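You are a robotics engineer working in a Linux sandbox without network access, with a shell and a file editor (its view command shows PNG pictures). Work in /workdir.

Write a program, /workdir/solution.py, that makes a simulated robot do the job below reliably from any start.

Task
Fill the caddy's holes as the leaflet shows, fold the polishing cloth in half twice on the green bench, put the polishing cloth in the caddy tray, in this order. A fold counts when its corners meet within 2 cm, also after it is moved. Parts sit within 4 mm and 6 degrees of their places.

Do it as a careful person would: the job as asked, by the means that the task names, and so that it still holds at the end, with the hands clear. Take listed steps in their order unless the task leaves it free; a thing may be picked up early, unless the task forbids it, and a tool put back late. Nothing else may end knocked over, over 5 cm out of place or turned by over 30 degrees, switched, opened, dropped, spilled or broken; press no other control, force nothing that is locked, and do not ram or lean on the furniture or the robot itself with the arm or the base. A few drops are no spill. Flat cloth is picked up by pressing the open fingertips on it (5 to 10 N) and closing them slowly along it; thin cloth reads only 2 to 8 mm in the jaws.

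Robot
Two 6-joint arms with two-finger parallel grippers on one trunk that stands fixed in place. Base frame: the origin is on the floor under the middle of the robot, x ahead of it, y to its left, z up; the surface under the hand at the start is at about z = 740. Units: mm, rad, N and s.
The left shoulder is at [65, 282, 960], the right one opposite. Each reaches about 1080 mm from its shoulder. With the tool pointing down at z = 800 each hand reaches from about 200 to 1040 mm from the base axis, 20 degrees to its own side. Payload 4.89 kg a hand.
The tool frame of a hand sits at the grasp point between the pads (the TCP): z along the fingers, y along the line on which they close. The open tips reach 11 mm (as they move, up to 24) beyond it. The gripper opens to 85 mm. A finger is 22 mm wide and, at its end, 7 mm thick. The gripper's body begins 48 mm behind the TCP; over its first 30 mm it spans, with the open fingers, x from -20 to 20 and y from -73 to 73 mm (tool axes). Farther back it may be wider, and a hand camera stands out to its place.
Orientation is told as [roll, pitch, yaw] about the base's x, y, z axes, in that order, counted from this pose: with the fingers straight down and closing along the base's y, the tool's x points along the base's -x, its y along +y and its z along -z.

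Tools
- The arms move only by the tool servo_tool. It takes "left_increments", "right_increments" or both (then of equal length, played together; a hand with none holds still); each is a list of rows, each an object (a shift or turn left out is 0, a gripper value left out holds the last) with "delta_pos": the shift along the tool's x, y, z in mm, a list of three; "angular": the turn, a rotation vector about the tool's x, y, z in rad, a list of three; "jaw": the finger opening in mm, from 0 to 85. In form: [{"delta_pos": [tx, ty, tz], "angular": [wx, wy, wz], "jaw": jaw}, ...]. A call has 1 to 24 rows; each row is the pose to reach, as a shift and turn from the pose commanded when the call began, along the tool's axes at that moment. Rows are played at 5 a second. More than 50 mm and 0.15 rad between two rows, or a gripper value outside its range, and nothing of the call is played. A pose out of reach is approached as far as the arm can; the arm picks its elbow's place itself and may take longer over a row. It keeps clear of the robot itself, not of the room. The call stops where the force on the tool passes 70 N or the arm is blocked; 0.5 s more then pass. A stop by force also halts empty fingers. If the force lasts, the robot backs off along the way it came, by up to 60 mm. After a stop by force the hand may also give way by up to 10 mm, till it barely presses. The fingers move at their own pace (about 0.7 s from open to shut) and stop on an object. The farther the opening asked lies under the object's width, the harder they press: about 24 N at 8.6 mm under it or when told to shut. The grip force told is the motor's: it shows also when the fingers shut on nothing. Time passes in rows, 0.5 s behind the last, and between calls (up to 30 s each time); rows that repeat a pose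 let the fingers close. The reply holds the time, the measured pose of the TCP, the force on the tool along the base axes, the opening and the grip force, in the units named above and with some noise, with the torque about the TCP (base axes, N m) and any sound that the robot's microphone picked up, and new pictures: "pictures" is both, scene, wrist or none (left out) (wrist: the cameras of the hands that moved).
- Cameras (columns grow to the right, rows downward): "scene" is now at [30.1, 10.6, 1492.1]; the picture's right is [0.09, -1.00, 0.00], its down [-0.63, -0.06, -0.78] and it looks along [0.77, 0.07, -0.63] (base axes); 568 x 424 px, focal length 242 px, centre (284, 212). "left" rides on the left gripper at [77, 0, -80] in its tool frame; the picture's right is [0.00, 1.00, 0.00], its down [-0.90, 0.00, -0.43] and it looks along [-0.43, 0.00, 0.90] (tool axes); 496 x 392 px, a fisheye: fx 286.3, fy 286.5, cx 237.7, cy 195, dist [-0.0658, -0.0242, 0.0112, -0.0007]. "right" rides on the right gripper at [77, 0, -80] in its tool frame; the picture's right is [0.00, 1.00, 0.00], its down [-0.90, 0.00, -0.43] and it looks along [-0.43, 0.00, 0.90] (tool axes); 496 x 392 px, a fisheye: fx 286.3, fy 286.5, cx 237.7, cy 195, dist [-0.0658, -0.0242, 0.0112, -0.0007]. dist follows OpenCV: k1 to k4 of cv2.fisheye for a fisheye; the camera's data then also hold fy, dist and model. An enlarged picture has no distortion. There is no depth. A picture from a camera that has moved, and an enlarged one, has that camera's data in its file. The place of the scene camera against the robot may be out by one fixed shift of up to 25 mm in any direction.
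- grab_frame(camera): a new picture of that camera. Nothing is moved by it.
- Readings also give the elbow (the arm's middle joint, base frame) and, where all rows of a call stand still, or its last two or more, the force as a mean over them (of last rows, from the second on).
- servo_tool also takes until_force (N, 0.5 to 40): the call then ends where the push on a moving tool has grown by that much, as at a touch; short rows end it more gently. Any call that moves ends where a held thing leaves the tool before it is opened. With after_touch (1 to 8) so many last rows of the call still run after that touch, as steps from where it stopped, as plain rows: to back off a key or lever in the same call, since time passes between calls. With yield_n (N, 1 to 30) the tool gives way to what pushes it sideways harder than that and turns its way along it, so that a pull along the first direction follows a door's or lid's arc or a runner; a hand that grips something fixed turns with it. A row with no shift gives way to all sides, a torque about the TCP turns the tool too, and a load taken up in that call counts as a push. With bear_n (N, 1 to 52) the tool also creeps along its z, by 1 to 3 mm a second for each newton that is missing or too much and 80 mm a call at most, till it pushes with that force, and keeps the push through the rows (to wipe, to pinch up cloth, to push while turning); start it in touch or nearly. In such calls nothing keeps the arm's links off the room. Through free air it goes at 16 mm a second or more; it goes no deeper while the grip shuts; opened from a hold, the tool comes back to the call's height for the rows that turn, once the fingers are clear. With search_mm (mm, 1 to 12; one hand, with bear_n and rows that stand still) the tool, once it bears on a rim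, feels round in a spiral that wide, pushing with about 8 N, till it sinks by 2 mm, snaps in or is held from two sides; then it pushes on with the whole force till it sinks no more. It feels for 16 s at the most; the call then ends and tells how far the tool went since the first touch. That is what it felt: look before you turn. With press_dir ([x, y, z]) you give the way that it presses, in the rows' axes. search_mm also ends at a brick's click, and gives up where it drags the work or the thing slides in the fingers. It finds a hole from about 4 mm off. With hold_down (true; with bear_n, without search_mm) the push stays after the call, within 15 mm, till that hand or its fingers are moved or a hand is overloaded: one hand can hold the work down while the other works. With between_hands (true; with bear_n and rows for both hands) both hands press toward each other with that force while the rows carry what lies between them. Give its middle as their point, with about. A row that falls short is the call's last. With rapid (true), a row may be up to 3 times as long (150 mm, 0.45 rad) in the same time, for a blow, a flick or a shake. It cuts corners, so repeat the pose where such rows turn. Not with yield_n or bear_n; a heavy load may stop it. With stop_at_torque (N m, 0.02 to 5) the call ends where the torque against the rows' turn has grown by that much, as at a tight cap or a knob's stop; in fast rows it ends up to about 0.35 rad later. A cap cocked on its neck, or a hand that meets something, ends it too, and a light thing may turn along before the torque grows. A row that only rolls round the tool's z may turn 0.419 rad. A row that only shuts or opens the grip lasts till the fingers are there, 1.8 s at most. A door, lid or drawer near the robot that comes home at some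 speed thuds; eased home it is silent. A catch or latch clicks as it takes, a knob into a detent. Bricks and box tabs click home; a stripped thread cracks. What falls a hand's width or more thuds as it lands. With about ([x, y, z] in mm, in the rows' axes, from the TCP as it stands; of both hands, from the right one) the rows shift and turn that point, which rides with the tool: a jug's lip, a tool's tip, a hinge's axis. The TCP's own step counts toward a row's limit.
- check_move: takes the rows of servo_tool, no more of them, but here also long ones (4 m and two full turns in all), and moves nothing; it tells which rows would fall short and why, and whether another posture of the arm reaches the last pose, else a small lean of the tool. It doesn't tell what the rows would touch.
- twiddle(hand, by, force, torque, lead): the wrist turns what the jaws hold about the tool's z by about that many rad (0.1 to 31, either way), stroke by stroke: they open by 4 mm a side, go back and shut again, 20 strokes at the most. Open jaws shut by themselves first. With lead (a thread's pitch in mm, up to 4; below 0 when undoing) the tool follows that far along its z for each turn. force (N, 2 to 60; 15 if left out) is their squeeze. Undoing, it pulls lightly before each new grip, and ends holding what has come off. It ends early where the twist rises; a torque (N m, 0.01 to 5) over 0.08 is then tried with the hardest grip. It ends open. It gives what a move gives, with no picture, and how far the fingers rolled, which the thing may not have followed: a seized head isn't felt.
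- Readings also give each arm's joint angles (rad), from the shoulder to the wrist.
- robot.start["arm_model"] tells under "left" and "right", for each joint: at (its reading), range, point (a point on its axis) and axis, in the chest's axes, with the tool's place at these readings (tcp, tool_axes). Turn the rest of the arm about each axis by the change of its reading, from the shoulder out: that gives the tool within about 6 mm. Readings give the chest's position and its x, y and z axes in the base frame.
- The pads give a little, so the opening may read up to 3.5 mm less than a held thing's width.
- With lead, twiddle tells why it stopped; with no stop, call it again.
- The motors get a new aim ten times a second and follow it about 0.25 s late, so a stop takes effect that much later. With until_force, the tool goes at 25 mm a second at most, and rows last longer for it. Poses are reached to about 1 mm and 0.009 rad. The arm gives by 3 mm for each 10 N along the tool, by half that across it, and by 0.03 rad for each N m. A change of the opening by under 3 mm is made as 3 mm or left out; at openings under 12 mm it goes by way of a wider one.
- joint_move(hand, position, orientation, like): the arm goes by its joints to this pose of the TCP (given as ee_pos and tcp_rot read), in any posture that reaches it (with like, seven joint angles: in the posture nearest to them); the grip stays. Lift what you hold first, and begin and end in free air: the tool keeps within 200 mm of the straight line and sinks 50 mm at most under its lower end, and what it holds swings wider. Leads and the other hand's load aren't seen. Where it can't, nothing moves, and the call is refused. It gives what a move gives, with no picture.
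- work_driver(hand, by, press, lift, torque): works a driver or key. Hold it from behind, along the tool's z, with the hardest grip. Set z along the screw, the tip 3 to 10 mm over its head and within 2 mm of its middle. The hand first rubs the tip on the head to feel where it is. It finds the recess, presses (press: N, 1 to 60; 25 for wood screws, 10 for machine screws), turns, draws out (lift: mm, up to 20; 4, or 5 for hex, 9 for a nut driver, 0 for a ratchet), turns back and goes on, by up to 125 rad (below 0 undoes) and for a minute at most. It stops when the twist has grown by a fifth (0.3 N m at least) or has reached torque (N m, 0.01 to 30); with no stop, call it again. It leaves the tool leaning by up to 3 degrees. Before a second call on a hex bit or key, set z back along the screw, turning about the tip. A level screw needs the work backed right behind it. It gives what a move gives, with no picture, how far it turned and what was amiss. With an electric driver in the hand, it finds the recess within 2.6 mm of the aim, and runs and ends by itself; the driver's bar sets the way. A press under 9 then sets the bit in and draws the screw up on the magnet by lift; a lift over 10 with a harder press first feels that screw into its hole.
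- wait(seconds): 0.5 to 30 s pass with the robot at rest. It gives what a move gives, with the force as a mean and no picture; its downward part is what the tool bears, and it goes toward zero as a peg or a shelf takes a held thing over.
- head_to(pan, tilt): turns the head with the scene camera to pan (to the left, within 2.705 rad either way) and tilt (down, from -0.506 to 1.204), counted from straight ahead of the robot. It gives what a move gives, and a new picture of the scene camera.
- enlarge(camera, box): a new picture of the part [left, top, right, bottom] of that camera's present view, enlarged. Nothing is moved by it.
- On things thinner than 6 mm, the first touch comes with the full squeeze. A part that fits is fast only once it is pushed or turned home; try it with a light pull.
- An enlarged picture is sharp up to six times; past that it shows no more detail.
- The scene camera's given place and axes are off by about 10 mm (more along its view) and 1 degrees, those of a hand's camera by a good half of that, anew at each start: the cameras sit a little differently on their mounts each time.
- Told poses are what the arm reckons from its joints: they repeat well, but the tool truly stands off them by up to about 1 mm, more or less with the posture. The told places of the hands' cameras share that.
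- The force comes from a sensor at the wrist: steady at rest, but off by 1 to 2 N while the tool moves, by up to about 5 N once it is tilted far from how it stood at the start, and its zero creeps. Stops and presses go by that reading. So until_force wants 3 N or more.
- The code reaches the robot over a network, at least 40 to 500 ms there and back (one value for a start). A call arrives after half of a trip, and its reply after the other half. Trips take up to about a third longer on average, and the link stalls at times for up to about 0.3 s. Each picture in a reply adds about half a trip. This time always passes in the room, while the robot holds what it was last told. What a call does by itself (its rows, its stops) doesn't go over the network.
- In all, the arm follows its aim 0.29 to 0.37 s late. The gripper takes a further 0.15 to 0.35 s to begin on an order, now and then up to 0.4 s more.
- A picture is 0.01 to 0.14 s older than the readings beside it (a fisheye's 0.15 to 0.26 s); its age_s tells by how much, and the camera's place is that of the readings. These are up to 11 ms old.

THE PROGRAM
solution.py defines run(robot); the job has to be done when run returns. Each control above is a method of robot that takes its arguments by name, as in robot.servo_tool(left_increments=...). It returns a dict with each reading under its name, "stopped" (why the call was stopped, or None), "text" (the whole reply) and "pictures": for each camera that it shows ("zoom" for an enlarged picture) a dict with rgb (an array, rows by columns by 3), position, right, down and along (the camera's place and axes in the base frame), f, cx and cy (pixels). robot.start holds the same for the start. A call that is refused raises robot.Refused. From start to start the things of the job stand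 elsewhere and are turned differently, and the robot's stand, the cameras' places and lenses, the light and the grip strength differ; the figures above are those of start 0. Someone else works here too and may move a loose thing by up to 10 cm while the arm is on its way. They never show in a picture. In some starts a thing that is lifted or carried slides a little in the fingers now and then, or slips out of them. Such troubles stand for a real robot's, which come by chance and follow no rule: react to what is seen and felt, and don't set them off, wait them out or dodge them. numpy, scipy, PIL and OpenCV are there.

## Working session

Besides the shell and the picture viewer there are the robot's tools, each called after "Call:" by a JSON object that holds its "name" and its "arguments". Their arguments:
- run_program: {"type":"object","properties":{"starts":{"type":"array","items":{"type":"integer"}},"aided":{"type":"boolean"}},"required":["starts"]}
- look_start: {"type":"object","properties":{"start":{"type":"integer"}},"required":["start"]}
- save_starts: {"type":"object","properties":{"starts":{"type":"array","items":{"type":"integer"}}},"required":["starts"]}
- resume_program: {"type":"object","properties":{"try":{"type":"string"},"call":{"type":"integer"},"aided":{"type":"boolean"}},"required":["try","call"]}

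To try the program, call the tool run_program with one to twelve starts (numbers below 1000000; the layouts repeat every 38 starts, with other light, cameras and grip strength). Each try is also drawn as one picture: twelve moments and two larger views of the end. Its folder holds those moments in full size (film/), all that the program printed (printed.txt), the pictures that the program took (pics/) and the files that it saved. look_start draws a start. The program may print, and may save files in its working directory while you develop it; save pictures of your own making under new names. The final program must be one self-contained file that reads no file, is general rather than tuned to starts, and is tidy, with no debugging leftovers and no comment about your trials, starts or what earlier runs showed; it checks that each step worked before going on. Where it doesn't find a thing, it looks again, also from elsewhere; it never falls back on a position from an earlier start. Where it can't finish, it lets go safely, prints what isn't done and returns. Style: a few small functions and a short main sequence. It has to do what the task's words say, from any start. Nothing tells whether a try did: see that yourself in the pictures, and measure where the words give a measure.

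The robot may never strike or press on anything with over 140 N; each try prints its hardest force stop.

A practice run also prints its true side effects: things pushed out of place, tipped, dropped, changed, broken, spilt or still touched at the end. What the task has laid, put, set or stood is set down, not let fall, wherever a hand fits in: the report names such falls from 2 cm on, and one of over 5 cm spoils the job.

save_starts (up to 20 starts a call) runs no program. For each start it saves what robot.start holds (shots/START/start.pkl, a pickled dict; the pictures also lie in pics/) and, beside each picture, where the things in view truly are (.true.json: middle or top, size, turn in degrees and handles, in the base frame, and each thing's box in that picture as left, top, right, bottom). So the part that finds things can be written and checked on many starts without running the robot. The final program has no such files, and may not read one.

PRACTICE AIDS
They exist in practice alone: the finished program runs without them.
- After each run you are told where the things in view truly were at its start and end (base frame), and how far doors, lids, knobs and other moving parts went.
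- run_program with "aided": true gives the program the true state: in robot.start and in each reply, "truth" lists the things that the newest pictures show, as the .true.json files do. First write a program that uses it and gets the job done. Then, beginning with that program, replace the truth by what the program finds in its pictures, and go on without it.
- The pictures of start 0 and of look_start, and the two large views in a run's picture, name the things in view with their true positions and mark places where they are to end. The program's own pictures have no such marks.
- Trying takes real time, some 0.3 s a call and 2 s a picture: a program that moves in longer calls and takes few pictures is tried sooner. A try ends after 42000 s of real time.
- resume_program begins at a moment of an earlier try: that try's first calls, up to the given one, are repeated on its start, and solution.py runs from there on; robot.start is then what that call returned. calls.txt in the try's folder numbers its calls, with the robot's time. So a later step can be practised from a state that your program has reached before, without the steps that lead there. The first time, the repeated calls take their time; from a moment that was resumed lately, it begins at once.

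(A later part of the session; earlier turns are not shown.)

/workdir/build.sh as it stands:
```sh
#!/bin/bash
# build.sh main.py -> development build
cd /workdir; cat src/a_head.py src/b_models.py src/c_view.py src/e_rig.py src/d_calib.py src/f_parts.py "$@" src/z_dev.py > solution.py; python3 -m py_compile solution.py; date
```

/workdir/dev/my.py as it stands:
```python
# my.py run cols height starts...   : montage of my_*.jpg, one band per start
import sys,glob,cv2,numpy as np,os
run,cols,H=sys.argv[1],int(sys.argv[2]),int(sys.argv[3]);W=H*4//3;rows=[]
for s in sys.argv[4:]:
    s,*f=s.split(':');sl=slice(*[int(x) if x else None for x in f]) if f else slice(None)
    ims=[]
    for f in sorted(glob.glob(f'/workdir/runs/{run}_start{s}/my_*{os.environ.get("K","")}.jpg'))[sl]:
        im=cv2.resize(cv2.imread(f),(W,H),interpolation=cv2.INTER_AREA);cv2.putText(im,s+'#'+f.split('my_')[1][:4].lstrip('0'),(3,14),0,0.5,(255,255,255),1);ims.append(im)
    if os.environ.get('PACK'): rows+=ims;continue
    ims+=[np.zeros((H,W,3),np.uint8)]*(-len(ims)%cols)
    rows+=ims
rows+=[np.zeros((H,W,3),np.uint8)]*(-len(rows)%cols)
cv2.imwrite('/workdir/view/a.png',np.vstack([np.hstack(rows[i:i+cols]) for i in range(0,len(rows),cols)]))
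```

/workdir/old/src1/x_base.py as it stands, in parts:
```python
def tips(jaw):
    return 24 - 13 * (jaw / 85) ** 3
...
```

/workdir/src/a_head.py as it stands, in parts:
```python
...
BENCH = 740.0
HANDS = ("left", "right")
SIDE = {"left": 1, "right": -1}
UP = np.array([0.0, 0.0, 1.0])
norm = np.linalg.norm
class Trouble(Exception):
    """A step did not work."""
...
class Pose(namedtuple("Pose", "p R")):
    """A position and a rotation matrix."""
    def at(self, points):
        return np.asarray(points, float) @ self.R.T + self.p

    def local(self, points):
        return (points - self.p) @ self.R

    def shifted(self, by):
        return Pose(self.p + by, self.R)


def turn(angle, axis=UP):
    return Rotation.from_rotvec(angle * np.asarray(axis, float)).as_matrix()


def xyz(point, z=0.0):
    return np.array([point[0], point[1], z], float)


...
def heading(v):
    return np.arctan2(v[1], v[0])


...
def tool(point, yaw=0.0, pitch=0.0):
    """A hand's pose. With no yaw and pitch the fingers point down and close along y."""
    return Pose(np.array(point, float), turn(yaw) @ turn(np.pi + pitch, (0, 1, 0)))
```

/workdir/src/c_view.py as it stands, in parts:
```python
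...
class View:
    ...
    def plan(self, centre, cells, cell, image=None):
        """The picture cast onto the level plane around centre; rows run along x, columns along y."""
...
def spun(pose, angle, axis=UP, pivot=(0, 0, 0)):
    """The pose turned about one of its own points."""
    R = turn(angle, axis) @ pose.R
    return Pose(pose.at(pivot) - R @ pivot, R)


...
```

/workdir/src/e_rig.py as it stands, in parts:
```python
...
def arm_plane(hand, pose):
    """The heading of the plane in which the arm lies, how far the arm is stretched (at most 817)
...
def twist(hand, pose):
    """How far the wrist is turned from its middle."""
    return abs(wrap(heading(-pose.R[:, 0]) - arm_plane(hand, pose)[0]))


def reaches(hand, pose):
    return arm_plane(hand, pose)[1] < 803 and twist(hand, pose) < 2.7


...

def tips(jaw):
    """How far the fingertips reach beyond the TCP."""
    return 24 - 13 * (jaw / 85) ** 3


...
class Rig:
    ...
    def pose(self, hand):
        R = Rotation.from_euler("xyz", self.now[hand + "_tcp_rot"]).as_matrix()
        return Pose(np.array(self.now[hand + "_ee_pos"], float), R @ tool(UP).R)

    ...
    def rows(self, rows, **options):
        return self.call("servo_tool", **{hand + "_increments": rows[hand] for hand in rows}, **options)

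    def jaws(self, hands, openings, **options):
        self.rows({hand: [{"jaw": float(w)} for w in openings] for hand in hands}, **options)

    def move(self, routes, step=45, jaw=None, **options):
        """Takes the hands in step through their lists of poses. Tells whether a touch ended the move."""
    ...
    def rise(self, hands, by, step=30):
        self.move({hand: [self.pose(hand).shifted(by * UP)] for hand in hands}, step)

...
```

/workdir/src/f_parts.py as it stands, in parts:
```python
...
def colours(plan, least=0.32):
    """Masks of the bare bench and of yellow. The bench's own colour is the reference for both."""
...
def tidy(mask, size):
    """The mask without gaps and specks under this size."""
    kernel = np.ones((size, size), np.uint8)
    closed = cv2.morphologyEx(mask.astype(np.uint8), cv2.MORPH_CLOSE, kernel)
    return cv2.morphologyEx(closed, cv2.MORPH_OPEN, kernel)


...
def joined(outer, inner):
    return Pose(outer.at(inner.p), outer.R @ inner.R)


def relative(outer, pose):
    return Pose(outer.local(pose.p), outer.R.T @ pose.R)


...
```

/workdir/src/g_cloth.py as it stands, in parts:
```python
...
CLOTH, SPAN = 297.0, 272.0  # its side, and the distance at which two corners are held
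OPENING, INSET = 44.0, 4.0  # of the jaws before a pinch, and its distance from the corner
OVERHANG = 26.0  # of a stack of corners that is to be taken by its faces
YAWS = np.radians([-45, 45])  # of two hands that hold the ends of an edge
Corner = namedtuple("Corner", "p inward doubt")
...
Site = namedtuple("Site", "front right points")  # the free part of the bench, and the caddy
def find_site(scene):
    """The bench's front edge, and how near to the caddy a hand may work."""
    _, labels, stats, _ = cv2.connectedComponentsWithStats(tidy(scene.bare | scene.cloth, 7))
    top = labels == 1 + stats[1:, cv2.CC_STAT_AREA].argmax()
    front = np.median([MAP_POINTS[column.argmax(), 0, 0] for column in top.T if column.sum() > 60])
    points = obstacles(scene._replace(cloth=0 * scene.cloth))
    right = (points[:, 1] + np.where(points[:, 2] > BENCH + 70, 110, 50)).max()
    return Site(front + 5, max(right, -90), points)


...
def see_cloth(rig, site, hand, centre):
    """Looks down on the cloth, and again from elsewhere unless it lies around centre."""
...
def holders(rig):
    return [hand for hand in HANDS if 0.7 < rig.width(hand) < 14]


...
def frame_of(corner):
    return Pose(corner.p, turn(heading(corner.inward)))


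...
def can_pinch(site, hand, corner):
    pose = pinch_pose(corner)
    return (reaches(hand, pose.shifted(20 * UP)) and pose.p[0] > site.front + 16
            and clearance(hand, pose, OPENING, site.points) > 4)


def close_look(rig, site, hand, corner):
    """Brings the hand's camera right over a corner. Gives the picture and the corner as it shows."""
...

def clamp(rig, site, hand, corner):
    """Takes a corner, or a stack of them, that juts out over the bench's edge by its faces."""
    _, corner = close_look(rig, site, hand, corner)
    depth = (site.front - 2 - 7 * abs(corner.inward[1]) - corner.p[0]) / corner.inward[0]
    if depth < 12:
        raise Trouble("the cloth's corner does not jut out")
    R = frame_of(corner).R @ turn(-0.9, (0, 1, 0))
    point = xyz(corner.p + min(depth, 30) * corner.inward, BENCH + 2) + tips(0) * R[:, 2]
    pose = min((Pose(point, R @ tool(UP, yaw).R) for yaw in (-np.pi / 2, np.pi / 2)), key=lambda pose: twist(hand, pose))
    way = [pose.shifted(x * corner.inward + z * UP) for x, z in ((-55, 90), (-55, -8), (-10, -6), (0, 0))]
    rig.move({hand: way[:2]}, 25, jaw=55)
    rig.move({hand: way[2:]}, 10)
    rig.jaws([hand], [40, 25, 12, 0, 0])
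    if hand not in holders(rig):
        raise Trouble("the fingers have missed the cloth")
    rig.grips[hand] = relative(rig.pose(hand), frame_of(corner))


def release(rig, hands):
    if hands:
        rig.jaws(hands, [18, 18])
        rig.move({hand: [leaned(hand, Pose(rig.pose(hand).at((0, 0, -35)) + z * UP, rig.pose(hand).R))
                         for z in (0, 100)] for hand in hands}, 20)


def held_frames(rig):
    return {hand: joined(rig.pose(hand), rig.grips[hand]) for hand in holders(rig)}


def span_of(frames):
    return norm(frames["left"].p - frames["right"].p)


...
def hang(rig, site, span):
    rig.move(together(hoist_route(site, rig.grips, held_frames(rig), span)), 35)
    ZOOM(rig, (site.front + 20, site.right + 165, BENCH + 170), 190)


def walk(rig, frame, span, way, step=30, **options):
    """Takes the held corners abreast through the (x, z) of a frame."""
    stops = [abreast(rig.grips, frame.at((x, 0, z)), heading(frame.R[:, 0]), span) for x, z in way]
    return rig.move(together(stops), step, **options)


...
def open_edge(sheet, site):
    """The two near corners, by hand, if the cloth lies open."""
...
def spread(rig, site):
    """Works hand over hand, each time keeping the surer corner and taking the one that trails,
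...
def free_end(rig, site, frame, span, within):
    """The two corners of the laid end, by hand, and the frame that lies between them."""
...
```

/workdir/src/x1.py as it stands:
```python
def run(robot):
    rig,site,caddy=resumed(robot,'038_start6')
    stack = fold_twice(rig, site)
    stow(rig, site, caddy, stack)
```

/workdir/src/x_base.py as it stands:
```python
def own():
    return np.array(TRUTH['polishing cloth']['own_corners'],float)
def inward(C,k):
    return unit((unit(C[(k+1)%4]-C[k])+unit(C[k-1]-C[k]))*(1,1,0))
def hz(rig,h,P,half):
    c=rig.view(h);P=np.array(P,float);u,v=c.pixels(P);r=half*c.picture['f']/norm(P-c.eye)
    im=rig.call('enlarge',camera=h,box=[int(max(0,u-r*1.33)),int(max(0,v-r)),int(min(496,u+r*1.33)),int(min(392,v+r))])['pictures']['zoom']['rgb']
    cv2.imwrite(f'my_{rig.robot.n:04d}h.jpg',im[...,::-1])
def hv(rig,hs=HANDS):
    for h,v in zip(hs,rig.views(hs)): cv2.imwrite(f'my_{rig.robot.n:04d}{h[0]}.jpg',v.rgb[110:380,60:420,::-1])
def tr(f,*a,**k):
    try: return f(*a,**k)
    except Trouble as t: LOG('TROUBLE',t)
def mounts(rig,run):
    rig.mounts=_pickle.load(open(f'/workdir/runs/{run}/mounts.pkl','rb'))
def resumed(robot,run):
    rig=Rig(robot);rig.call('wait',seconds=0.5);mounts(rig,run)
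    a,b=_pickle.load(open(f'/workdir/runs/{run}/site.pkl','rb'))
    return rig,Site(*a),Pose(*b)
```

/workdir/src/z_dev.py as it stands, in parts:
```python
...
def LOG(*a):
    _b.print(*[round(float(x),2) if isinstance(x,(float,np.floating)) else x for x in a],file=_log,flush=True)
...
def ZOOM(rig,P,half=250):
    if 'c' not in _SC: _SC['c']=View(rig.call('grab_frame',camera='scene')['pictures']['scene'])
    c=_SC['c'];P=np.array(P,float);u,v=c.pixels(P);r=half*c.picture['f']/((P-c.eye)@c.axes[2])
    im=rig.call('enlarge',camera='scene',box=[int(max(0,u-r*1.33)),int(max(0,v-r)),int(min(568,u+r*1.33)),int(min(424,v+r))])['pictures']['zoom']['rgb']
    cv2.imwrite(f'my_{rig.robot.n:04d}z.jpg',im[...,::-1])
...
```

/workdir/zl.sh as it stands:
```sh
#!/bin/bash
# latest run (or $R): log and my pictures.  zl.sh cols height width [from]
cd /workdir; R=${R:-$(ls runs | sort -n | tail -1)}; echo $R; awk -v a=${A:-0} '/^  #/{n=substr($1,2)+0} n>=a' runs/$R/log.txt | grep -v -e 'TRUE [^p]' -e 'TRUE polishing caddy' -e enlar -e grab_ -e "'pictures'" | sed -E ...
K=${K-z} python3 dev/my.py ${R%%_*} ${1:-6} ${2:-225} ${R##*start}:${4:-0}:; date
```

Call:
{"name": "resume_program", "arguments": {"try": "038_start6", "call": 170, "aided": true}}

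```text
start 6: the program ran to its end; ended at 474 s after 31 calls; force stops 0; side effects: pk cloth is still touched; picture: runs/043_start6/film.png
truly, at the start (base frame, mm): polishing caddy middle [736.0, -304.0, 754.0], turned -68.0 degrees; shellac bottle middle [687.0, 294.0, 798.0], turned 48.0 degrees; oil dropper middle [812.0, -75.0, 791.0], turned 28.0 degrees; beeswax jar middle [905.0, 169.0, 767.0], turned -59.0 degrees; cork block middle [791.0, 4.0, 762.0], turned -143.0 degrees; polishing cloth middle [615.0, 138.0, 759.0], its own corners [[590.0, 236.0, 741.0], [662.0, 181.0, 744.0], [576.0, 34.0, 741.0], [648.0, 73.0, 758.0]], 20% lying open; green bench top [878.0, -120.0, 740.0], turned -90.0 degrees; caddy tray top [699.0, -318.0, 746.0], turned -68.0 degrees
truly, at the end (base frame, mm): polishing caddy middle [739.0, -305.0, 754.0], turned -68.0 degrees; shellac bottle middle [811.0, -192.0, 804.0], turned 11.0 degrees; oil dropper middle [828.0, -235.0, 797.0], turned -85.0 degrees; beeswax jar middle [848.0, -286.0, 773.0], turned -112.0 degrees; polishing cloth middle [554.0, 108.0, 747.0], its own corners [[527.0, -38.0, 655.0], [534.0, -22.0, 835.0], [530.0, 242.0, 845.0], [542.0, 246.0, 658.0]], 32% lying open; green bench top [878.0, -120.0, 740.0], turned -90.0 degrees; caddy tray top [703.0, -320.0, 746.0], turned -68.0 degrees
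CRASH )
<run_path>.Trouble: a corner of the cloth is not where it should be

real 161
```

```bash
cd /workdir && K= ./zl.sh 7 180 150 | cut -c1-150 | tail -n +24
```

```text
   T [[555,-37,798],[565,-25,1065],[557,241,1075],[591,244,804]]
  #17 L22 [576 244 857] a-44 w1.5 R22 [577 -23 857] a45 w1.2 
   T [[516,-36,714],[581,-19,835],[575,247,846],[524,249,699]]
   T [[516,-36,714],[581,-20,835],[575,247,846],[524,249,699]]
CLOSE [511.  250] (527,253) d33 off[ 6. 48.]
CLOSE [511.  -29] (525,-34) d40 off[ 9. 57.]
FREE [ 16 142   2. ] [  14 -145.     2. ] 272
  #20 L24 [625 245 903] a-45 w1.5 R24 [627 -20 903] a45 w1.2 
   T [[523,-33,700],[631,-17,881],[623,247,892],[528,253,698]]
  #21 L4 [560 245 857] a-45 w1.5 R4 [563 -21 856] a45 w1.2 
   T [[522,-33,700],[567,-17,835],[558,247,845],[528,253,698]]
   T [[522,-33,700],[567,-17,835],[559,247,845],[528,253,698]]
CLOSE [494 251] (524,256) d17 off[ 5. 36.]
CLOSE [496 -28] (525,-33) d3 off[ 3. 45.]
FREE [ 29 143   2. ] [  28 -145    2. ] 272
  #24 L24 [595 244 902] a-44 w1.5 R24 [597 -20 903] a45 w1.2 
   T [[526,-33,655],[601,-16,882],[594,247,891],[537,250,656]]
  #25 L3 [548 244 857] a-44 w1.5 R3 [549 -21 857] a45 w1.2 
   T [[530,-37,641],[553,-17,835],[546,246,846],[533,245,633]]
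   T [[527,-41,640],[553,-17,835],[546,246,846],[538,244,626]]
   T [[543,-31,575],[552,-17,835],[546,246,845],[554,253,583]]
CLOSE [481 251] (526,247) d9 off[20. 29.] (523,218) d16 off[37. 47.]
CLOSE [482 -28] (531,-18) d5 off[18. 21.]
FREE [ 44 135   2. ] [  47 -129    2. ] 272
  #28 L24 [580 239 902] a-45 w1.5 R24 [578 -26 902] a45 w1.2 
   T [[526,-38,655],[582,-22,880],[578,242,890],[540,246,658]]
  #29 L3 [532 239 856] a-45 w1.5 R3 [530 -25 857] a45 w1.2 
   T [[527,-38,655],[534,-22,835],[530,242,845],[542,246,658]]
CLOSE [466 248. ] (525,252) d0 off[12. 19.]
CLOSE [463 -31]
CRASH Traceback (most recent call last):
  File "solution.py",line 1211,in run
    try: _run(spy)
         ~~~~^^^^^
  File "solution.py",line 1172,in run
    stack = fold_twice(rig,site)
  File "solution.py",line 1107,in fold_twice
    ends,frame = lay_half(rig,site,span,0,site.right + 170)
                  ~~~~~~~~^^^^^^^^^^^^^^^^^^^^^^^^^^^^^^^^^^^^^^
  File "solution.py",line 1085,in lay_half
    free,frame = free_end(rig,site,aim,span,60)
                  ~~~~~~~~^^^^^^^^^^^^^^^^^^^^^^^^^^
  File "solution.py",line 1067,in free_end
    free = {hand: corner_near(view,site,frame.at((0,SIDE[hand] * (span / 2 + 4),0)),within)
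                  ~~~~~~~~~~~^^^^^^^^^^^^^^^^^^^^^^^^^^^^^^^^^^^^^^^^^^^^^^^^^^^^^^^^^^^^^^^^^^^
  File "solution.py",line 845,in corner_near
    raise Trouble("a corner of the cloth is not where it should be")
<run_path>.Trouble: a corner of the cloth is not where it should be
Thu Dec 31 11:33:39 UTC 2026
```

```bash
cd /workdir && python3 - <<'E'
s=open('src/g_cloth.py').read()
a=s.index("def clamp(rig")
s=s[:a]+'''def slide_out(rig, site, corners):
    """Presses the fingertips on the cloth behind these corners and slides them out over the bench's edge."""
    poses = {hand: tool(xyz(corner.p + 30 * corner.inward + (30, 0, 0), BENCH + 5 + tips(18)), heading(corner.inward))
             for hand, corner in corners.items()}
    rig.move({hand: [pose.shifted(z * UP) for z in (130, 30, 0)] for hand, pose in poses.items()}, 25, jaw=18)
    shifts = {hand: (site.front - OVERHANG - corners[hand].p[0]) * pose.R[0] for hand, pose in poses.items()}
    rig.rows({hand: [{"delta_pos": (share * shift).tolist()} for share in np.clip(np.linspace(-0.3, 1.1, 24), 0, 1)]
              for hand, shift in shifts.items()}, bear_n=5)
    rig.rise(corners, 70)
    return {hand: corner._replace(p=np.r_[site.front - OVERHANG, corner.p[1:]]) for hand, corner in corners.items()}


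'''+s[a:]
open('src/g_cloth.py','w').write(s)
open('src/x2.py','w').write('''def run(robot):
    rig,site,caddy=resumed(robot,'038_start6')
    sheet = see_cloth(rig, site, "left", (site.front + 170, site.right + 190))
    edge = open_edge(sheet, site)
    release(rig, holders(rig))
    ends = slide_out(rig, site, edge)
    ZOOM(rig,(site.front+50,100,740),170)
    for hand in HANDS:
        clamp(rig, site, hand, ends[hand])
    ZOOM(rig,(site.front+50,100,740),170)
    span = span_of(held_frames(rig)) - 8
    hang(rig, site, span)
    angle=-np.pi/6;slant=70
    aim=Pose(np.array([site.front+25+slant, site.right+205, BENCH]), turn(angle))
    back = (site.front - 50 - slant - aim.p[0]) / np.cos(angle)
    walk(rig, aim, span, ((back, CLOTH + 25), (back, CLOTH - 60), (53, CLOTH - 60), (143, 143), (111, 141), (63, 95)), 25)
    ZOOM(rig, aim.at((60, 0, 20)), 150)
    hv(rig)
    free, frame = free_end(rig, site, aim, span, 60)
    walk(rig, frame, span + 3, [(32, 40)], 15)
    hv(rig)
    free, frame = free_end(rig, site, frame, span, 25)
    walk(rig, frame, span + 8, [(12, 22), (-3, 10)], 15)
    release(rig, HANDS)
    ZOOM(rig, frame.at((60, 0, 0)), 130)
    see_cloth(rig, site, "left", frame.at((75,0,0)))
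    slide_out(rig, site, {"left":free["right"]})
    see_cloth(rig, site, "left", frame.at((75,0,0)))
''')
E
./build.sh src/g_cloth.py src/x_base.py src/x2.py
```

```text
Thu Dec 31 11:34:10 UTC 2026
```

Call:
{"name": "resume_program", "arguments": {"try": "038_start6", "call": 170, "aided": true}}

```text
start 6: the program ran to its end; ended at 436 s after 17 calls; force stops 0; side effects: finish bench is still touched; pk cloth is still touched; picture: runs/044_start6/film.png
truly, at the start (base frame, mm): polishing caddy middle [736.0, -304.0, 754.0], turned -68.0 degrees; shellac bottle middle [687.0, 294.0, 798.0], turned 48.0 degrees; oil dropper middle [812.0, -75.0, 791.0], turned 28.0 degrees; beeswax jar middle [905.0, 169.0, 767.0], turned -59.0 degrees; cork block middle [791.0, 4.0, 762.0], turned -143.0 degrees; polishing cloth middle [615.0, 138.0, 759.0], its own corners [[590.0, 236.0, 741.0], [662.0, 181.0, 744.0], [576.0, 34.0, 741.0], [648.0, 73.0, 758.0]], 20% lying open; green bench top [878.0, -120.0, 740.0], turned -90.0 degrees; caddy tray top [699.0, -318.0, 746.0], turned -68.0 degrees
truly, at the end (base frame, mm): polishing caddy middle [739.0, -305.0, 754.0], turned -68.0 degrees; shellac bottle middle [811.0, -192.0, 804.0], turned 11.0 degrees; oil dropper middle [828.0, -235.0, 797.0], turned -85.0 degrees; beeswax jar middle [848.0, -286.0, 773.0], turned -112.0 degrees; polishing cloth middle [653.0, 100.0, 741.0], its own corners [[793.0, -46.0, 752.0], [519.0, -43.0, 725.0], [513.0, 242.0, 752.0], [797.0, 240.0, 755.0]], 95% lying open; green bench top [878.0, -120.0, 740.0], turned -90.0 degrees; caddy tray top [703.0, -320.0, 746.0], turned -68.0 degrees
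CRASH not jut out")
<run_path>.Trouble: the cloth's corner does not jut out

real 61
```

```bash
cd /workdir && K= ./zl.sh 6 210 150 | cut -c1-150 | tail -n +8
```

```text
  #5 R8 [862 -21 909] a45 w18 
   T [[904,-10,749],[635,-41,741],[641,246,747],[908,189,756]]
  #6 L19 [690 223 768] a-45 w18 R19 [687 -20 768] a46 w18 
  #7 L24 [562 223 765] a-45 F[0.8 0.2 4.6] w18 R24 [562 -20 765] a46 F[1.3 -0.5 4.8] w18 {'bear_n': 5}
   T [[796,-49,752],[517,-41,727],[512,245,746],[802,237,755]]
  #8 L3 [561 223 832] a-45 w18 R3 [561 -20 833] a46 w18 
   T [[796,-49,752],[518,-41,726],[512,245,747],[802,237,755]]
  #11 L15 [543 213 851] a-45 w18 R15 [539 -519 1121] a0 w18 
CLOSE [511.  245] (514,242) d0 off[  4. 283.]
  #13 L22 [477 278 763] [-52   0  45] w55  left hand out of reach,approached as far as the arm can: row 22 (row 22: the arm would meet the robot's bod
  #14 L7 [517 239 757] [-51   0  45] w55 
  #15 L5 [508 242 754] [-50   1  45] w3.6 
   T [[793,-46,752],[519,-43,725],[513,242,752],[797,240,755]]
  #16 R15 [542 -8.4 850] a46 w18 
CLOSE [511.  -41] (522,-42) d23 off[  3. 271.]
CRASH Traceback (most recent call last):
  File "solution.py",line 1247,in run
    try: _run(spy)
         ~~~~^^^^^
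  File "solution.py",line 1190,in run
    clamp(rig,site,hand,ends[hand])
    ~~~~~^^^^^^^^^^^^^^^^^^^^^^^^^^^^^
  File "solution.py",line 918,in clamp
    raise Trouble("the cloth's corner does not jut out")
<run_path>.Trouble: the cloth's corner does not jut out
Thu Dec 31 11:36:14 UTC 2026
```

```bash
cd /workdir && grep -n "#13 \|#14 \|#15 " runs/044_start6/log.txt | cut -c1-520; ls runs | tail -3
```

```text
23:  #13 servo t=425.8/37 L22 [477.5 278.2 763.6] [-52   0  45] F[0.0 -2.6 0.3] w55.3 g0  left hand out of reach, approached as far as the arm can: row 22 (row 22: the arm would meet the robot's body; short by 15.0 mm and 0.0 rad)
24:  #14 servo t=428.0/39 L7 [517.1 239.0 757.4] [-51   0  45] F[-0.4 -3.2 0.6] w55.3 g0 
25:  #15 servo t=430.7/44 L5 [508.3 242.6 754.6] [-50   1  45] F[-30.1 8.8 -3.8] w3.6 g35 
042_start6
043_start6
044_start6
```

View /workdir/view/a.png

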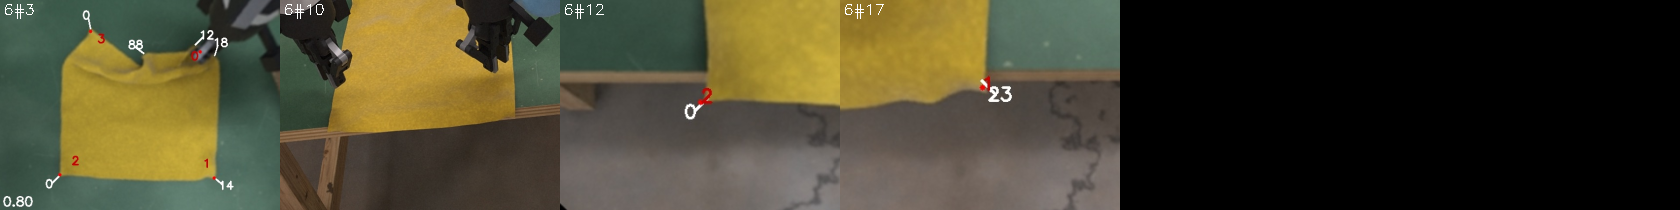

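```bash
cd /workdir && python3 - <<'E'
s=open('src/e_rig.py').read()
a=s.index("def reaches("); b=s.index("def tips(")
s=s[:a]+'''def cramped(hand, pose):
    """Whether the wrist is so near to its shoulder that the arm would meet the trunk."""
    return norm(pose.at((0, 0, -242))[:2] - (60, 420 * SIDE[hand])) < 295


def reaches(hand, pose):
    return arm_plane(hand, pose)[1] < 803 and twist(hand, pose) < 2.7 and not cramped(hand, pose)


def leaned(hand, pose):
    """The pose, leant about the fingertips as little as the arm's reach requires."""
    axis = turn(arm_plane(hand, pose)[0])[:, 1] * (1 if cramped(hand, pose) else -1)
    for lean in np.arange(0, 0.9, 0.03):
        leant = spun(pose, lean, axis, (0, 0, tips(0))).shifted(11 * np.sin(lean) * UP)
        if arm_plane(hand, leant)[1] < 803 and not cramped(hand, leant):
            break
    return leant


'''+s[b:]
open('src/e_rig.py','w').write(s)
s=open('src/g_cloth.py').read()
s=s.replace("return Site(front + 5,","return Site(front - 4,").replace("pose.p[0] > site.front + 16","pose.p[0] > site.front + 22")
s=s.replace("OVERHANG = 26.0","OVERHANG = 22.0")
a=s.index("def slide_out("); b=s.index("def release")
s=s[:a]+'''def slide_out(rig, site, corners, frame, goal):
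    """Presses the fingertips on the cloth behind these corners and slides it from the frame to the goal."""
    poses = {hand: tool(xyz(corner.p + 30 * corner.inward + 25 * frame.R[:, 0], BENCH + 5 + tips(18)), heading(corner.inward))
             for hand, corner in corners.items()}
    rig.move({hand: [leaned(hand, pose.shifted(z * UP)) for z in (130, 30, 0)] for hand, pose in poses.items()}, 25, jaw=18)
    rig.rows({hand: [{}] * 5 for hand in corners}, bear_n=5)
    rig.move({hand: [joined(goal, relative(frame, rig.pose(hand)))] for hand in corners}, 8, bear_n=5)
    rig.rise(corners, 70)
    return {hand: Corner(goal.at(frame.local(corner.p)), goal.R @ (corner.inward @ frame.R), corner.doubt)
            for hand, corner in corners.items()}


def front_in(view, site, y):
    """The bench's front edge as a picture from close by shows it."""
    bare = tidy(colours(view.plan(np.array([site.front, y, BENCH]), 120, 1.0))[0], 5)[108:132]
    return site.front - 12 + np.median([column.argmax() for column in bare.T if column[-1]] or [12])


def clamp(rig, site, hand, corner):
    """Scoops up a corner, or a stack of them, that juts out over the bench's edge, and holds it by its faces."""
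    view, corner = close_look(rig, site, hand, corner)
    front = front_in(view, site, corner.p[1])
    LOG('FRONT',front,site.front)
    if front - corner.p[0] < 10:
        raise Trouble("the cloth's corner does not jut out")
    sideways = np.clip((front - corner.p[0]) * corner.inward[1] / corner.inward[0], -12, 12)
    brink = np.array([front - 2.5, corner.p[1] + sideways, BENCH])
    for tilt in np.arange(0.9, 0.55, -0.05):
        R = min((turn(-tilt, (0, 1, 0)) @ tool(UP, yaw).R for yaw in (-np.pi / 2, np.pi / 2)),
                key=lambda R: twist(hand, Pose(brink, turn(heading(corner.inward)) @ R)))
        way = [(jaw, Pose(brink + (x, 0, z) + R @ (0, np.sign(R[2, 1]) * jaw / 2, -tips(jaw)), R))  # of the lower tip
               for jaw, x, z in ((55, -36, 70), (55, -36, -24), (55, -1, -24), (35, 0, -13), (15, 0, -3), (0, 0, 3))]
        if not cramped(hand, way[1][1]):
            break
    for jaw, pose in way:
        rig.move({hand: [pose]}, 25, jaw=jaw)
    rig.jaws([hand], [0, 0])
    if hand not in holders(rig):
        raise Trouble("the fingers have missed the cloth")
    rig.grips[hand] = relative(rig.pose(hand), frame_of(corner))


'''+s[b:]
open('src/g_cloth.py','w').write(s)
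s=open('src/x2.py').read()
s=s.replace("ends = slide_out(rig, site, edge)",'''line=edge['left'].p-edge['right'].p
    frame=Pose(xyz(edge['right'].p+line/2,BENCH),turn(heading(line)-np.pi/2))
    ends = slide_out(rig, site, edge, frame, Pose(np.array([site.front-OVERHANG,site.right+140,BENCH]),np.eye(3)))''')
s=s.replace('''slide_out(rig, site, {"left":free["right"]})''','''slide_out(rig, site, {"left":free["right"]},frame,frame.shifted((site.front-OVERHANG-free['right'].p[0],0,0)))''')
open('src/x2.py','w').write(s)
E
./build.sh src/g_cloth.py src/x_base.py src/x2.py
```

```text
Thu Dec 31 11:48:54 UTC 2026
```

Call:
{"name": "resume_program", "arguments": {"try": "038_start6", "call": 170, "aided": true}}

```text
start 6: the program ran to its end; ended at 440 s after 22 calls; force stops 0; side effects: pk cloth is still touched; picture: runs/045_start6/film.png
truly, at the start (base frame, mm): polishing caddy middle [736.0, -304.0, 754.0], turned -68.0 degrees; shellac bottle middle [687.0, 294.0, 798.0], turned 48.0 degrees; oil dropper middle [812.0, -75.0, 791.0], turned 28.0 degrees; beeswax jar middle [905.0, 169.0, 767.0], turned -59.0 degrees; cork block middle [791.0, 4.0, 762.0], turned -143.0 degrees; polishing cloth middle [615.0, 138.0, 759.0], its own corners [[590.0, 236.0, 741.0], [662.0, 181.0, 744.0], [576.0, 34.0, 741.0], [648.0, 73.0, 758.0]], 20% lying open; green bench top [878.0, -120.0, 740.0], turned -90.0 degrees; caddy tray top [699.0, -318.0, 746.0], turned -68.0 degrees
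truly, at the end (base frame, mm): polishing caddy middle [739.0, -305.0, 754.0], turned -68.0 degrees; shellac bottle middle [811.0, -192.0, 804.0], turned 11.0 degrees; oil dropper middle [828.0, -235.0, 797.0], turned -85.0 degrees; beeswax jar middle [848.0, -286.0, 773.0], turned -112.0 degrees; polishing cloth middle [660.0, 78.0, 741.0], its own corners [[800.0, -69.0, 752.0], [521.0, -62.0, 728.0], [516.0, 224.0, 750.0], [805.0, 218.0, 755.0]], 98% lying open; green bench top [878.0, -120.0, 740.0], turned -90.0 degrees; caddy tray top [703.0, -320.0, 746.0], turned -68.0 degrees
CRASH not jut out")
<run_path>.Trouble: the cloth's corner does not jut out

real 63
```

```bash
cd /workdir && K= ./zl.sh 6 210 170 | cut -c1-170 | tail -n +10
```

```text
  #6 L19 [686 223 768] a-46 w18 R19 [682 -20 768] a45 w18 
  #7 L5 [686 223 765] a-46 F[-1.8 0.6 5.5] w18 R5 [682 -21 765] a45 F[0.2 -0.1 3.8] w18 {'bear_n': 5}
   T [[904,-10,749],[635,-41,741],[641,246,746],[908,189,756]]
  #8 L16 [561 202 765] a-45 F[1.1 0.7 5.1] w18 R16 [560 -42 765] a46 F[1.1 0.1 3.2] w18 {'bear_n': 5}
   T [[801,-69,752],[519,-63,728],[516,224,746],[805,218,755]]
  #9 L3 [560 202 833] a-45 w18 R3 [560 -41 834] a46 w18 
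   T [[800,-69,752],[521,-62,728],[516,224,747],[805,218,755]]
  #12 L15 [546 191 850] a-45 w18 R15 [540 -519 1121] a0 w18 
CLOSE [515.  224] (518,221) d0 off[  4. 283.]
FRONT 528 537
  #14 L24 [490 210 844] [-52   0  90] w55 
  #15 L4 [490 210 750] [-52   0  90] w55 
  #16 L2 [526 210 750] [-52   0  90] w54 
  #17 L1 [518 210 754] [-52   0  90] w35 
   T [[800,-69,752],[521,-62,728],[516,224,747],[805,218,755]]
  #18 L1 [511 210 758] [-51   0  90] w15 
  #19 L1 [506 209 757] [-52   0  90] w1.5 
   T [[800,-69,752],[521,-62,728],[516,224,750],[805,218,755]]
  #20 L2 [506 209 757] [-52   0  90] w1.5 
  #21 R14 [545 -30 849] a46 w18 
CLOSE [515.  -62] (524,-63) d25 off[  4. 276.]
FRONT 529 537
CRASH Traceback (most recent call last):
  File "solution.py",line 1266,in run
    try: _run(spy)
         ~~~~^^^^^
  File "solution.py",line 1209,in run
    clamp(rig,site,hand,ends[hand])
    ~~~~~^^^^^^^^^^^^^^^^^^^^^^^^^^^^^
  File "solution.py",line 930,in clamp
    raise Trouble("the cloth's corner does not jut out")
<run_path>.Trouble: the cloth's corner does not jut out
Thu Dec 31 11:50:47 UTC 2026
```

```bash
cd /workdir && sed -i 's/return rig,Site(\*a),Pose(\*b)/return rig,Site(a[0]-9*(run<"039"),*a[1:]),Pose(*b)/' src/x_base.py && ./build.sh src/g_cloth.py src/x_base.py src/x2.py
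```

```text
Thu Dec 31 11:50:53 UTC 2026
```

Call:
{"name": "resume_program", "arguments": {"try": "038_start6", "call": 170, "aided": true}}

```text
start 6: the program ran to its end; ended at 452 s after 27 calls; force stops 0; side effects: pk cloth is still touched; picture: runs/046_start6/film.png
truly, at the start (base frame, mm): polishing caddy middle [736.0, -304.0, 754.0], turned -68.0 degrees; shellac bottle middle [687.0, 294.0, 798.0], turned 48.0 degrees; oil dropper middle [812.0, -75.0, 791.0], turned 28.0 degrees; beeswax jar middle [905.0, 169.0, 767.0], turned -59.0 degrees; cork block middle [791.0, 4.0, 762.0], turned -143.0 degrees; polishing cloth middle [615.0, 138.0, 759.0], its own corners [[590.0, 236.0, 741.0], [662.0, 181.0, 744.0], [576.0, 34.0, 741.0], [648.0, 73.0, 758.0]], 20% lying open; green bench top [878.0, -120.0, 740.0], turned -90.0 degrees; caddy tray top [699.0, -318.0, 746.0], turned -68.0 degrees
truly, at the end (base frame, mm): polishing caddy middle [739.0, -305.0, 754.0], turned -68.0 degrees; shellac bottle middle [811.0, -192.0, 804.0], turned 11.0 degrees; oil dropper middle [828.0, -235.0, 797.0], turned -85.0 degrees; beeswax jar middle [848.0, -286.0, 773.0], turned -112.0 degrees; cork block middle [871.0, -341.0, 768.0], turned 112.0 degrees; polishing cloth middle [647.0, 80.0, 741.0], its own corners [[787.0, -67.0, 752.0], [525.0, -56.0, 740.0], [507.0, 224.0, 759.0], [791.0, 220.0, 755.0]], 96% lying open; green bench top [878.0, -120.0, 740.0], turned -90.0 degrees; caddy tray top [703.0, -320.0, 746.0], turned -68.0 degrees
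CRASH  held thing left the tool; the commanded pose is now the measured one

real 87
```

```bash
cd /workdir && K= ./zl.sh 6 210 170 | cut -c1-170 | tail -n +17
```

```text
   T [[790,-68,752],[516,-63,721],[506,225,747],[795,218,755]]
  #12 L15 [537 192 849] a-46 w18 R15 [541 -519 1121] a0 w18 
CLOSE [506.  224] (508,221) d0 off[  4. 284.]
FRONT 528 528
  #14 L24 [490 209 844] [-52   0  90] w54 
  #15 L4 [489 209 750] [-51   0  90] w54 
  #16 L2 [526 209 749] [-51   0  90] w54 
  #17 L1 [517 208 755] [-52   0  90] w35 
  #18 L1 [511 209 757] [-52   0  90] w15 
   T [[790,-68,752],[516,-63,721],[507,225,752],[795,218,755]]
  #19 L1 [506 209 759] [-52   0  90] w1.5 
   T [[789,-67,753],[516,-63,721],[507,224,759],[792,220,755]]
  #20 L2 [506 209 759] [-52   0  90] w1.5 
  #21 R14 [533 -30 849] a47 w18 
   T [[789,-67,753],[517,-63,721],[507,224,759],[792,220,755]]
CLOSE [506.  -63] (518,-63) d17 off[  1. 271.]
FRONT 529 528
  #23 R24 [491 -52 844] [ 52   0 -90] w55 
   T [[789,-67,753],[517,-63,721],[507,225,759],[792,220,755]]
  #24 R4 [491 -52 750] [ 52   0 -90] w55 
   T [[789,-67,753],[516,-63,721],[507,224,759],[792,220,755]]
  #25 R2 [526 -52 750] [ 52   0 -90] w55 
   T [[789,-67,753],[522,-62,721],[507,224,759],[792,220,755]]
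  #26 R1 [519 -52 755] [ 52   0 -90] w35 
   T [[789,-67,753],[523,-58,732],[507,224,759],[792,220,755]]
  #27 R1 [512 -51 757] [ 51   0 -90] w13  stopped in row 1 (right hand): the held thing left the tool; the commanded pose is now the measured one
   T [[787,-67,752],[525,-56,740],[507,224,759],[791,220,755]]
CRASH Traceback (most recent call last):
  File "solution.py",line 1266,in run
    try: _run(spy)
         ~~~~^^^^^
  File "solution.py",line 1209,in run
    clamp(rig,site,hand,ends[hand])
    ~~~~~^^^^^^^^^^^^^^^^^^^^^^^^^^^^^
  File "solution.py",line 941,in clamp
    rig.move({hand: [pose]},25,jaw=jaw)
    ~~~~~~~~^^^^^^^^^^^^^^^^^^^^^^^^^^^^^
  File "solution.py",line 370,in move
    raise Trouble(stopped)
<run_path>.Trouble: stopped in row 1 (right hand): the held thing left the tool; the commanded pose is now the measured one
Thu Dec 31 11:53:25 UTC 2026
```

```bash
cd /workdir && python3 - <<'E'
s=open('src/g_cloth.py').read()
a=s.index("    sideways = np.clip("); b=s.index("    rig.jaws([hand], [0, 0])")
s=s[:a]+'''    brink = xyz(corner.p + (front - 2.5 - corner.p[0]) / corner.inward[0] * corner.inward, BENCH)
    beside = np.sign(corner.inward[1]) * 65
    for tilt in np.arange(0.95, 0.55, -0.05):
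        R = turn(-tilt, (0, 1, 0)) @ tool(UP, -SIDE[hand] * np.pi / 2).R
        way = [(jaw, Pose(brink + shift + R @ (0, np.sign(R[2, 1]) * jaw / 2, -tips(jaw)), R))  # of the lower tip
               for jaw, *shift in ((40, -10, beside, 60), (40, -10, beside, -7), (40, 0, beside, -7), (40, 0, 0, -7),
                                   (15, 0, 0, -3), (0, 0, 0, 3))]
        if not cramped(hand, way[0][1]):
            break
    for k, (jaw, pose) in enumerate(way):
        rig.move({hand: [pose]}, 8 if k == 3 else 25, jaw=jaw)
        if k>1: hz(rig,hand,brink,45)
'''+s[b:]
s=s.replace("rig.grips[hand] = relative(rig.pose(hand), frame_of(corner))\n            return corner","rig.grips[hand] = relative(rig.pose(hand), frame_of(corner))\n            return corner")
open('src/g_cloth.py','w').write(s)
open('src/x2.py','w').write('''def run(robot):
    rig,site,caddy=resumed(robot,'038_start6')
    span=spread(rig,site)
    angle=-np.pi/6;slant=70
    aim=Pose(np.array([site.front+25+slant, site.right+205, BENCH]), turn(angle))
    back = (site.front - 50 - slant - aim.p[0]) / np.cos(angle)
    walk(rig, aim, span, ((back, CLOTH + 25), (back, CLOTH - 60), (53, CLOTH - 60), (143, 143), (111, 141), (63, 95)), 25)
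    free, frame = free_end(rig, site, aim, span, 60)
    walk(rig, frame, span + 6, [(32, 40)], 15)
    for h in HANDS: hz(rig,h,rig.pose(h).at((0,0,24)),30)
    free, frame = free_end(rig, site, frame, span, 25)
    walk(rig, frame, span + 14, [(8, 22), (-10, 8)], 15)
    for h in HANDS: hz(rig,h,rig.pose(h).at((0,0,24)),30)
    rig.jaws(HANDS,[18,18])
    for h in HANDS: hz(rig,h,rig.pose(h).at((0,0,24)),30)
    release(rig, HANDS)
    for h in HANDS: hz(rig,h,free[h].p,35)
    ZOOM(rig, frame.at((60, 0, 0)), 130)
    see_cloth(rig, site, "left", frame.at((75,0,0)))
    e=slide_out(rig, site, {"left":free["right"]},frame,frame.shifted((site.front-OVERHANG-free['right'].p[0],0,0)))
    see_cloth(rig, site, "left", frame.at((75,0,0)))
    clamp(rig,site,'left',e['left'])
''')
E
./build.sh src/g_cloth.py src/x_base.py src/x2.py
```

```text
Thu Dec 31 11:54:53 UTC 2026
```

Call:
{"name": "resume_program", "arguments": {"try": "038_start6", "call": 170, "aided": true}}

```text
start 6: the program ran to its end; ended at 512 s after 67 calls; force stops 0; side effects: pk cloth is still touched; picture: runs/047_start6/film.png
truly, at the start (base frame, mm): polishing caddy middle [736.0, -304.0, 754.0], turned -68.0 degrees; shellac bottle middle [687.0, 294.0, 798.0], turned 48.0 degrees; oil dropper middle [812.0, -75.0, 791.0], turned 28.0 degrees; beeswax jar middle [905.0, 169.0, 767.0], turned -59.0 degrees; cork block middle [791.0, 4.0, 762.0], turned -143.0 degrees; polishing cloth middle [615.0, 138.0, 759.0], its own corners [[590.0, 236.0, 741.0], [662.0, 181.0, 744.0], [576.0, 34.0, 741.0], [648.0, 73.0, 758.0]], 20% lying open; green bench top [878.0, -120.0, 740.0], turned -90.0 degrees; caddy tray top [699.0, -318.0, 746.0], turned -68.0 degrees
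truly, at the end (base frame, mm): polishing caddy middle [739.0, -305.0, 754.0], turned -68.0 degrees; shellac bottle middle [811.0, -192.0, 804.0], turned 11.0 degrees; oil dropper middle [828.0, -235.0, 797.0], turned -85.0 degrees; beeswax jar middle [848.0, -286.0, 773.0], turned -112.0 degrees; cork block middle [871.0, -341.0, 768.0], turned 112.0 degrees; polishing cloth middle [644.0, 102.0, 742.0], its own corners [[508.0, 23.0, 757.0], [507.0, 33.0, 759.0], [675.0, 261.0, 754.0], [678.0, 261.0, 741.0]], 51% lying open; green bench top [878.0, -120.0, 740.0], turned -90.0 degrees; caddy tray top [703.0, -320.0, 746.0], turned -68.0 degrees
real 281
```

```bash
cd /workdir && K= ./zl.sh 6 210 170 | cut -c1-170 | tail -n +10
```

```text
   T [[904,-10,749],[635,-41,741],[641,246,747],[908,189,756]]
  #6 L17 [672 214 850] a-46 w44 R17 [539 -520 1119] a0 w18 
CLOSE [641.  246] (642,244) d0 off[  2. 272.]
  #8 L6 [645 240 764] a-47 w44 
  #9 L18 [645 240 764] a-47 F[-1.1 0.7 6.4] w1.5 {'bear_n': 7}
   T [[904,-10,749],[635,-41,741],[643,243,753],[908,189,756]]
  #10 R15 [665 -8.8 849] a47 w18 
CLOSE [637.  -41] (637,-41) d3 off[  2. 269.]
  #12 R6 [639 -37 765] a46 w44 
  #13 R18 [639 -37 764] a46 F[-0.2 0.4 6.0] w1.5 {'bear_n': 7}
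   T [[905,-10,749],[644,-32,741],[643,243,753],[908,189,756]]
DOUBTS {'left': 0.0,'right': (2.679186444538722)} ['left','right']
  #14 L12 [550 239 1086] a-45 w1.5 R12 [551 -27 1087] a45 w1.5 
   T [[573,-41,797],[556,-23,1064],[549,241,1075],[576,243,804]]
   T [[569,-41,797],[556,-23,1064],[548,241,1075],[586,242,806]]
   T [[544,-34,797],[556,-23,1064],[549,241,1075],[558,247,801]]
  #17 L24 [637 290 999] a-75 w1.5 R24 [506 60 999] a15 w1.5 
   T [[489,52,709],[513,62,976],[637,293,988],[571,329,741]]
  #18 L16 [746 227 856] a-75 w1.5 R16 [615 -2.7 857] a15 w1.5 
   T [[553,17,744],[622,-1,834],[746,230,846],[693,273,741]]
CLOSE [693. 267.] (693,271) d0 off[ 2. 67.]
CLOSE [553.   24] (556,18) d2 off[ 3. 69.]
FREE [ -1.9 143   2. ] [   5.6 -144    2. ] 272
  #20 L5 [720 247 802] a-74 w1.5 R5 [590 8.6 802] a17 w1.5 
   T [[553,17,744],[597,10,779],[719,250,791],[693,274,741]]
CLOSE [691 267] (693,272) d0 off[ 2. 34.]
CLOSE [557  21] (556,18) d2 off[ 3. 42.]
FREE [ -0.3 145   2. ] [   0.4 -143    2. ] 272
  #26 L5 [685 270 770] a-73 w1.5 R5 [551 25 770] a17 w1.5 
   T [[552,17,744],[558,27,747],[684,274,759],[693,275,741]]
   T [[552,17,744],[559,27,747],[684,274,759],[693,275,741]]
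  #31 L2 [685 270 770] a-73 w17 R2 [552 25 770] a17 w17 
   T [[552,17,744],[564,21,746],[689,275,755],[693,275,741]]
  #36 L2 [685 270 770] a-73 w17 R2 [552 25 770] a17 w17 
  #37 L8 [685 270 905] a-73 w17 R8 [552 25 905] a17 w17 
   T [[552,17,744],[567,18,744],[689,275,754],[693,275,741]]
  #43 L14 [707 104 1172] [  0   6 -15] w17 R14 [538 -521 1118] a0 w17 
SHEET 0.5 (690,275) d0 (553,17) d1 (818,213) d6 (671,-54) d9
  #45 L20 [606 14 769] a18 w17 
   T [[552,17,744],[567,16,742],[689,274,754],[693,275,741]]
  #46 L5 [606 14 766] a18 F[-0.4 1.2 5.2] w17 {'bear_n': 5}
   T [[552,17,745],[567,18,743],[689,274,754],[693,275,741]]
  #47 L7 [557 14 766] a18 F[0.9 -0.2 4.3] w17 {'bear_n': 5}
   T [[504,20,737],[511,25,739],[676,262,754],[679,262,741]]
  #48 L3 [556 14 833] a18 w17 
   T [[504,23,736],[510,27,738],[676,262,754],[679,262,741]]
  #49 L9 [707 104 1171] [  0   6 -15] w17 R9 [540 -519 1119] a0 w17 
SHEET 0.49 (676,262) d0 (513,23) d22 (794,183) d10 (619,-60) d19
  #51 L9 [548 33 850] a18 w17 R9 [540 -520 1120] a0 w17 
CLOSE [506.   17] (506,22) d1 off[2. 7.]
FRONT 528 528
  #53 L21 [508 90 829] [ 54   0 -90] w40 
  #54 L3 [508 90 762] [ 54   0 -90] w40 
  #55 L1 [518 90 762] [ 54   0 -90] w40 
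  #58 L9 [518 26 762] [ 54   0 -90] w40 
   T [[505,21,748],[508,26,746],[676,262,754],[679,262,741]]
  #61 L1 [511 25 757] [ 54   0 -90] w14 
   T [[509,22,751],[514,28,747],[676,262,754],[679,262,741]]
  #64 L1 [505 26 758] [ 55   0 -90] w2.4 
   T [[508,23,757],[507,33,759],[675,261,754],[678,261,741]]
  #67 L2 [505 26 758] [ 55   0 -90] w2.4 
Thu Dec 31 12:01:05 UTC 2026
```

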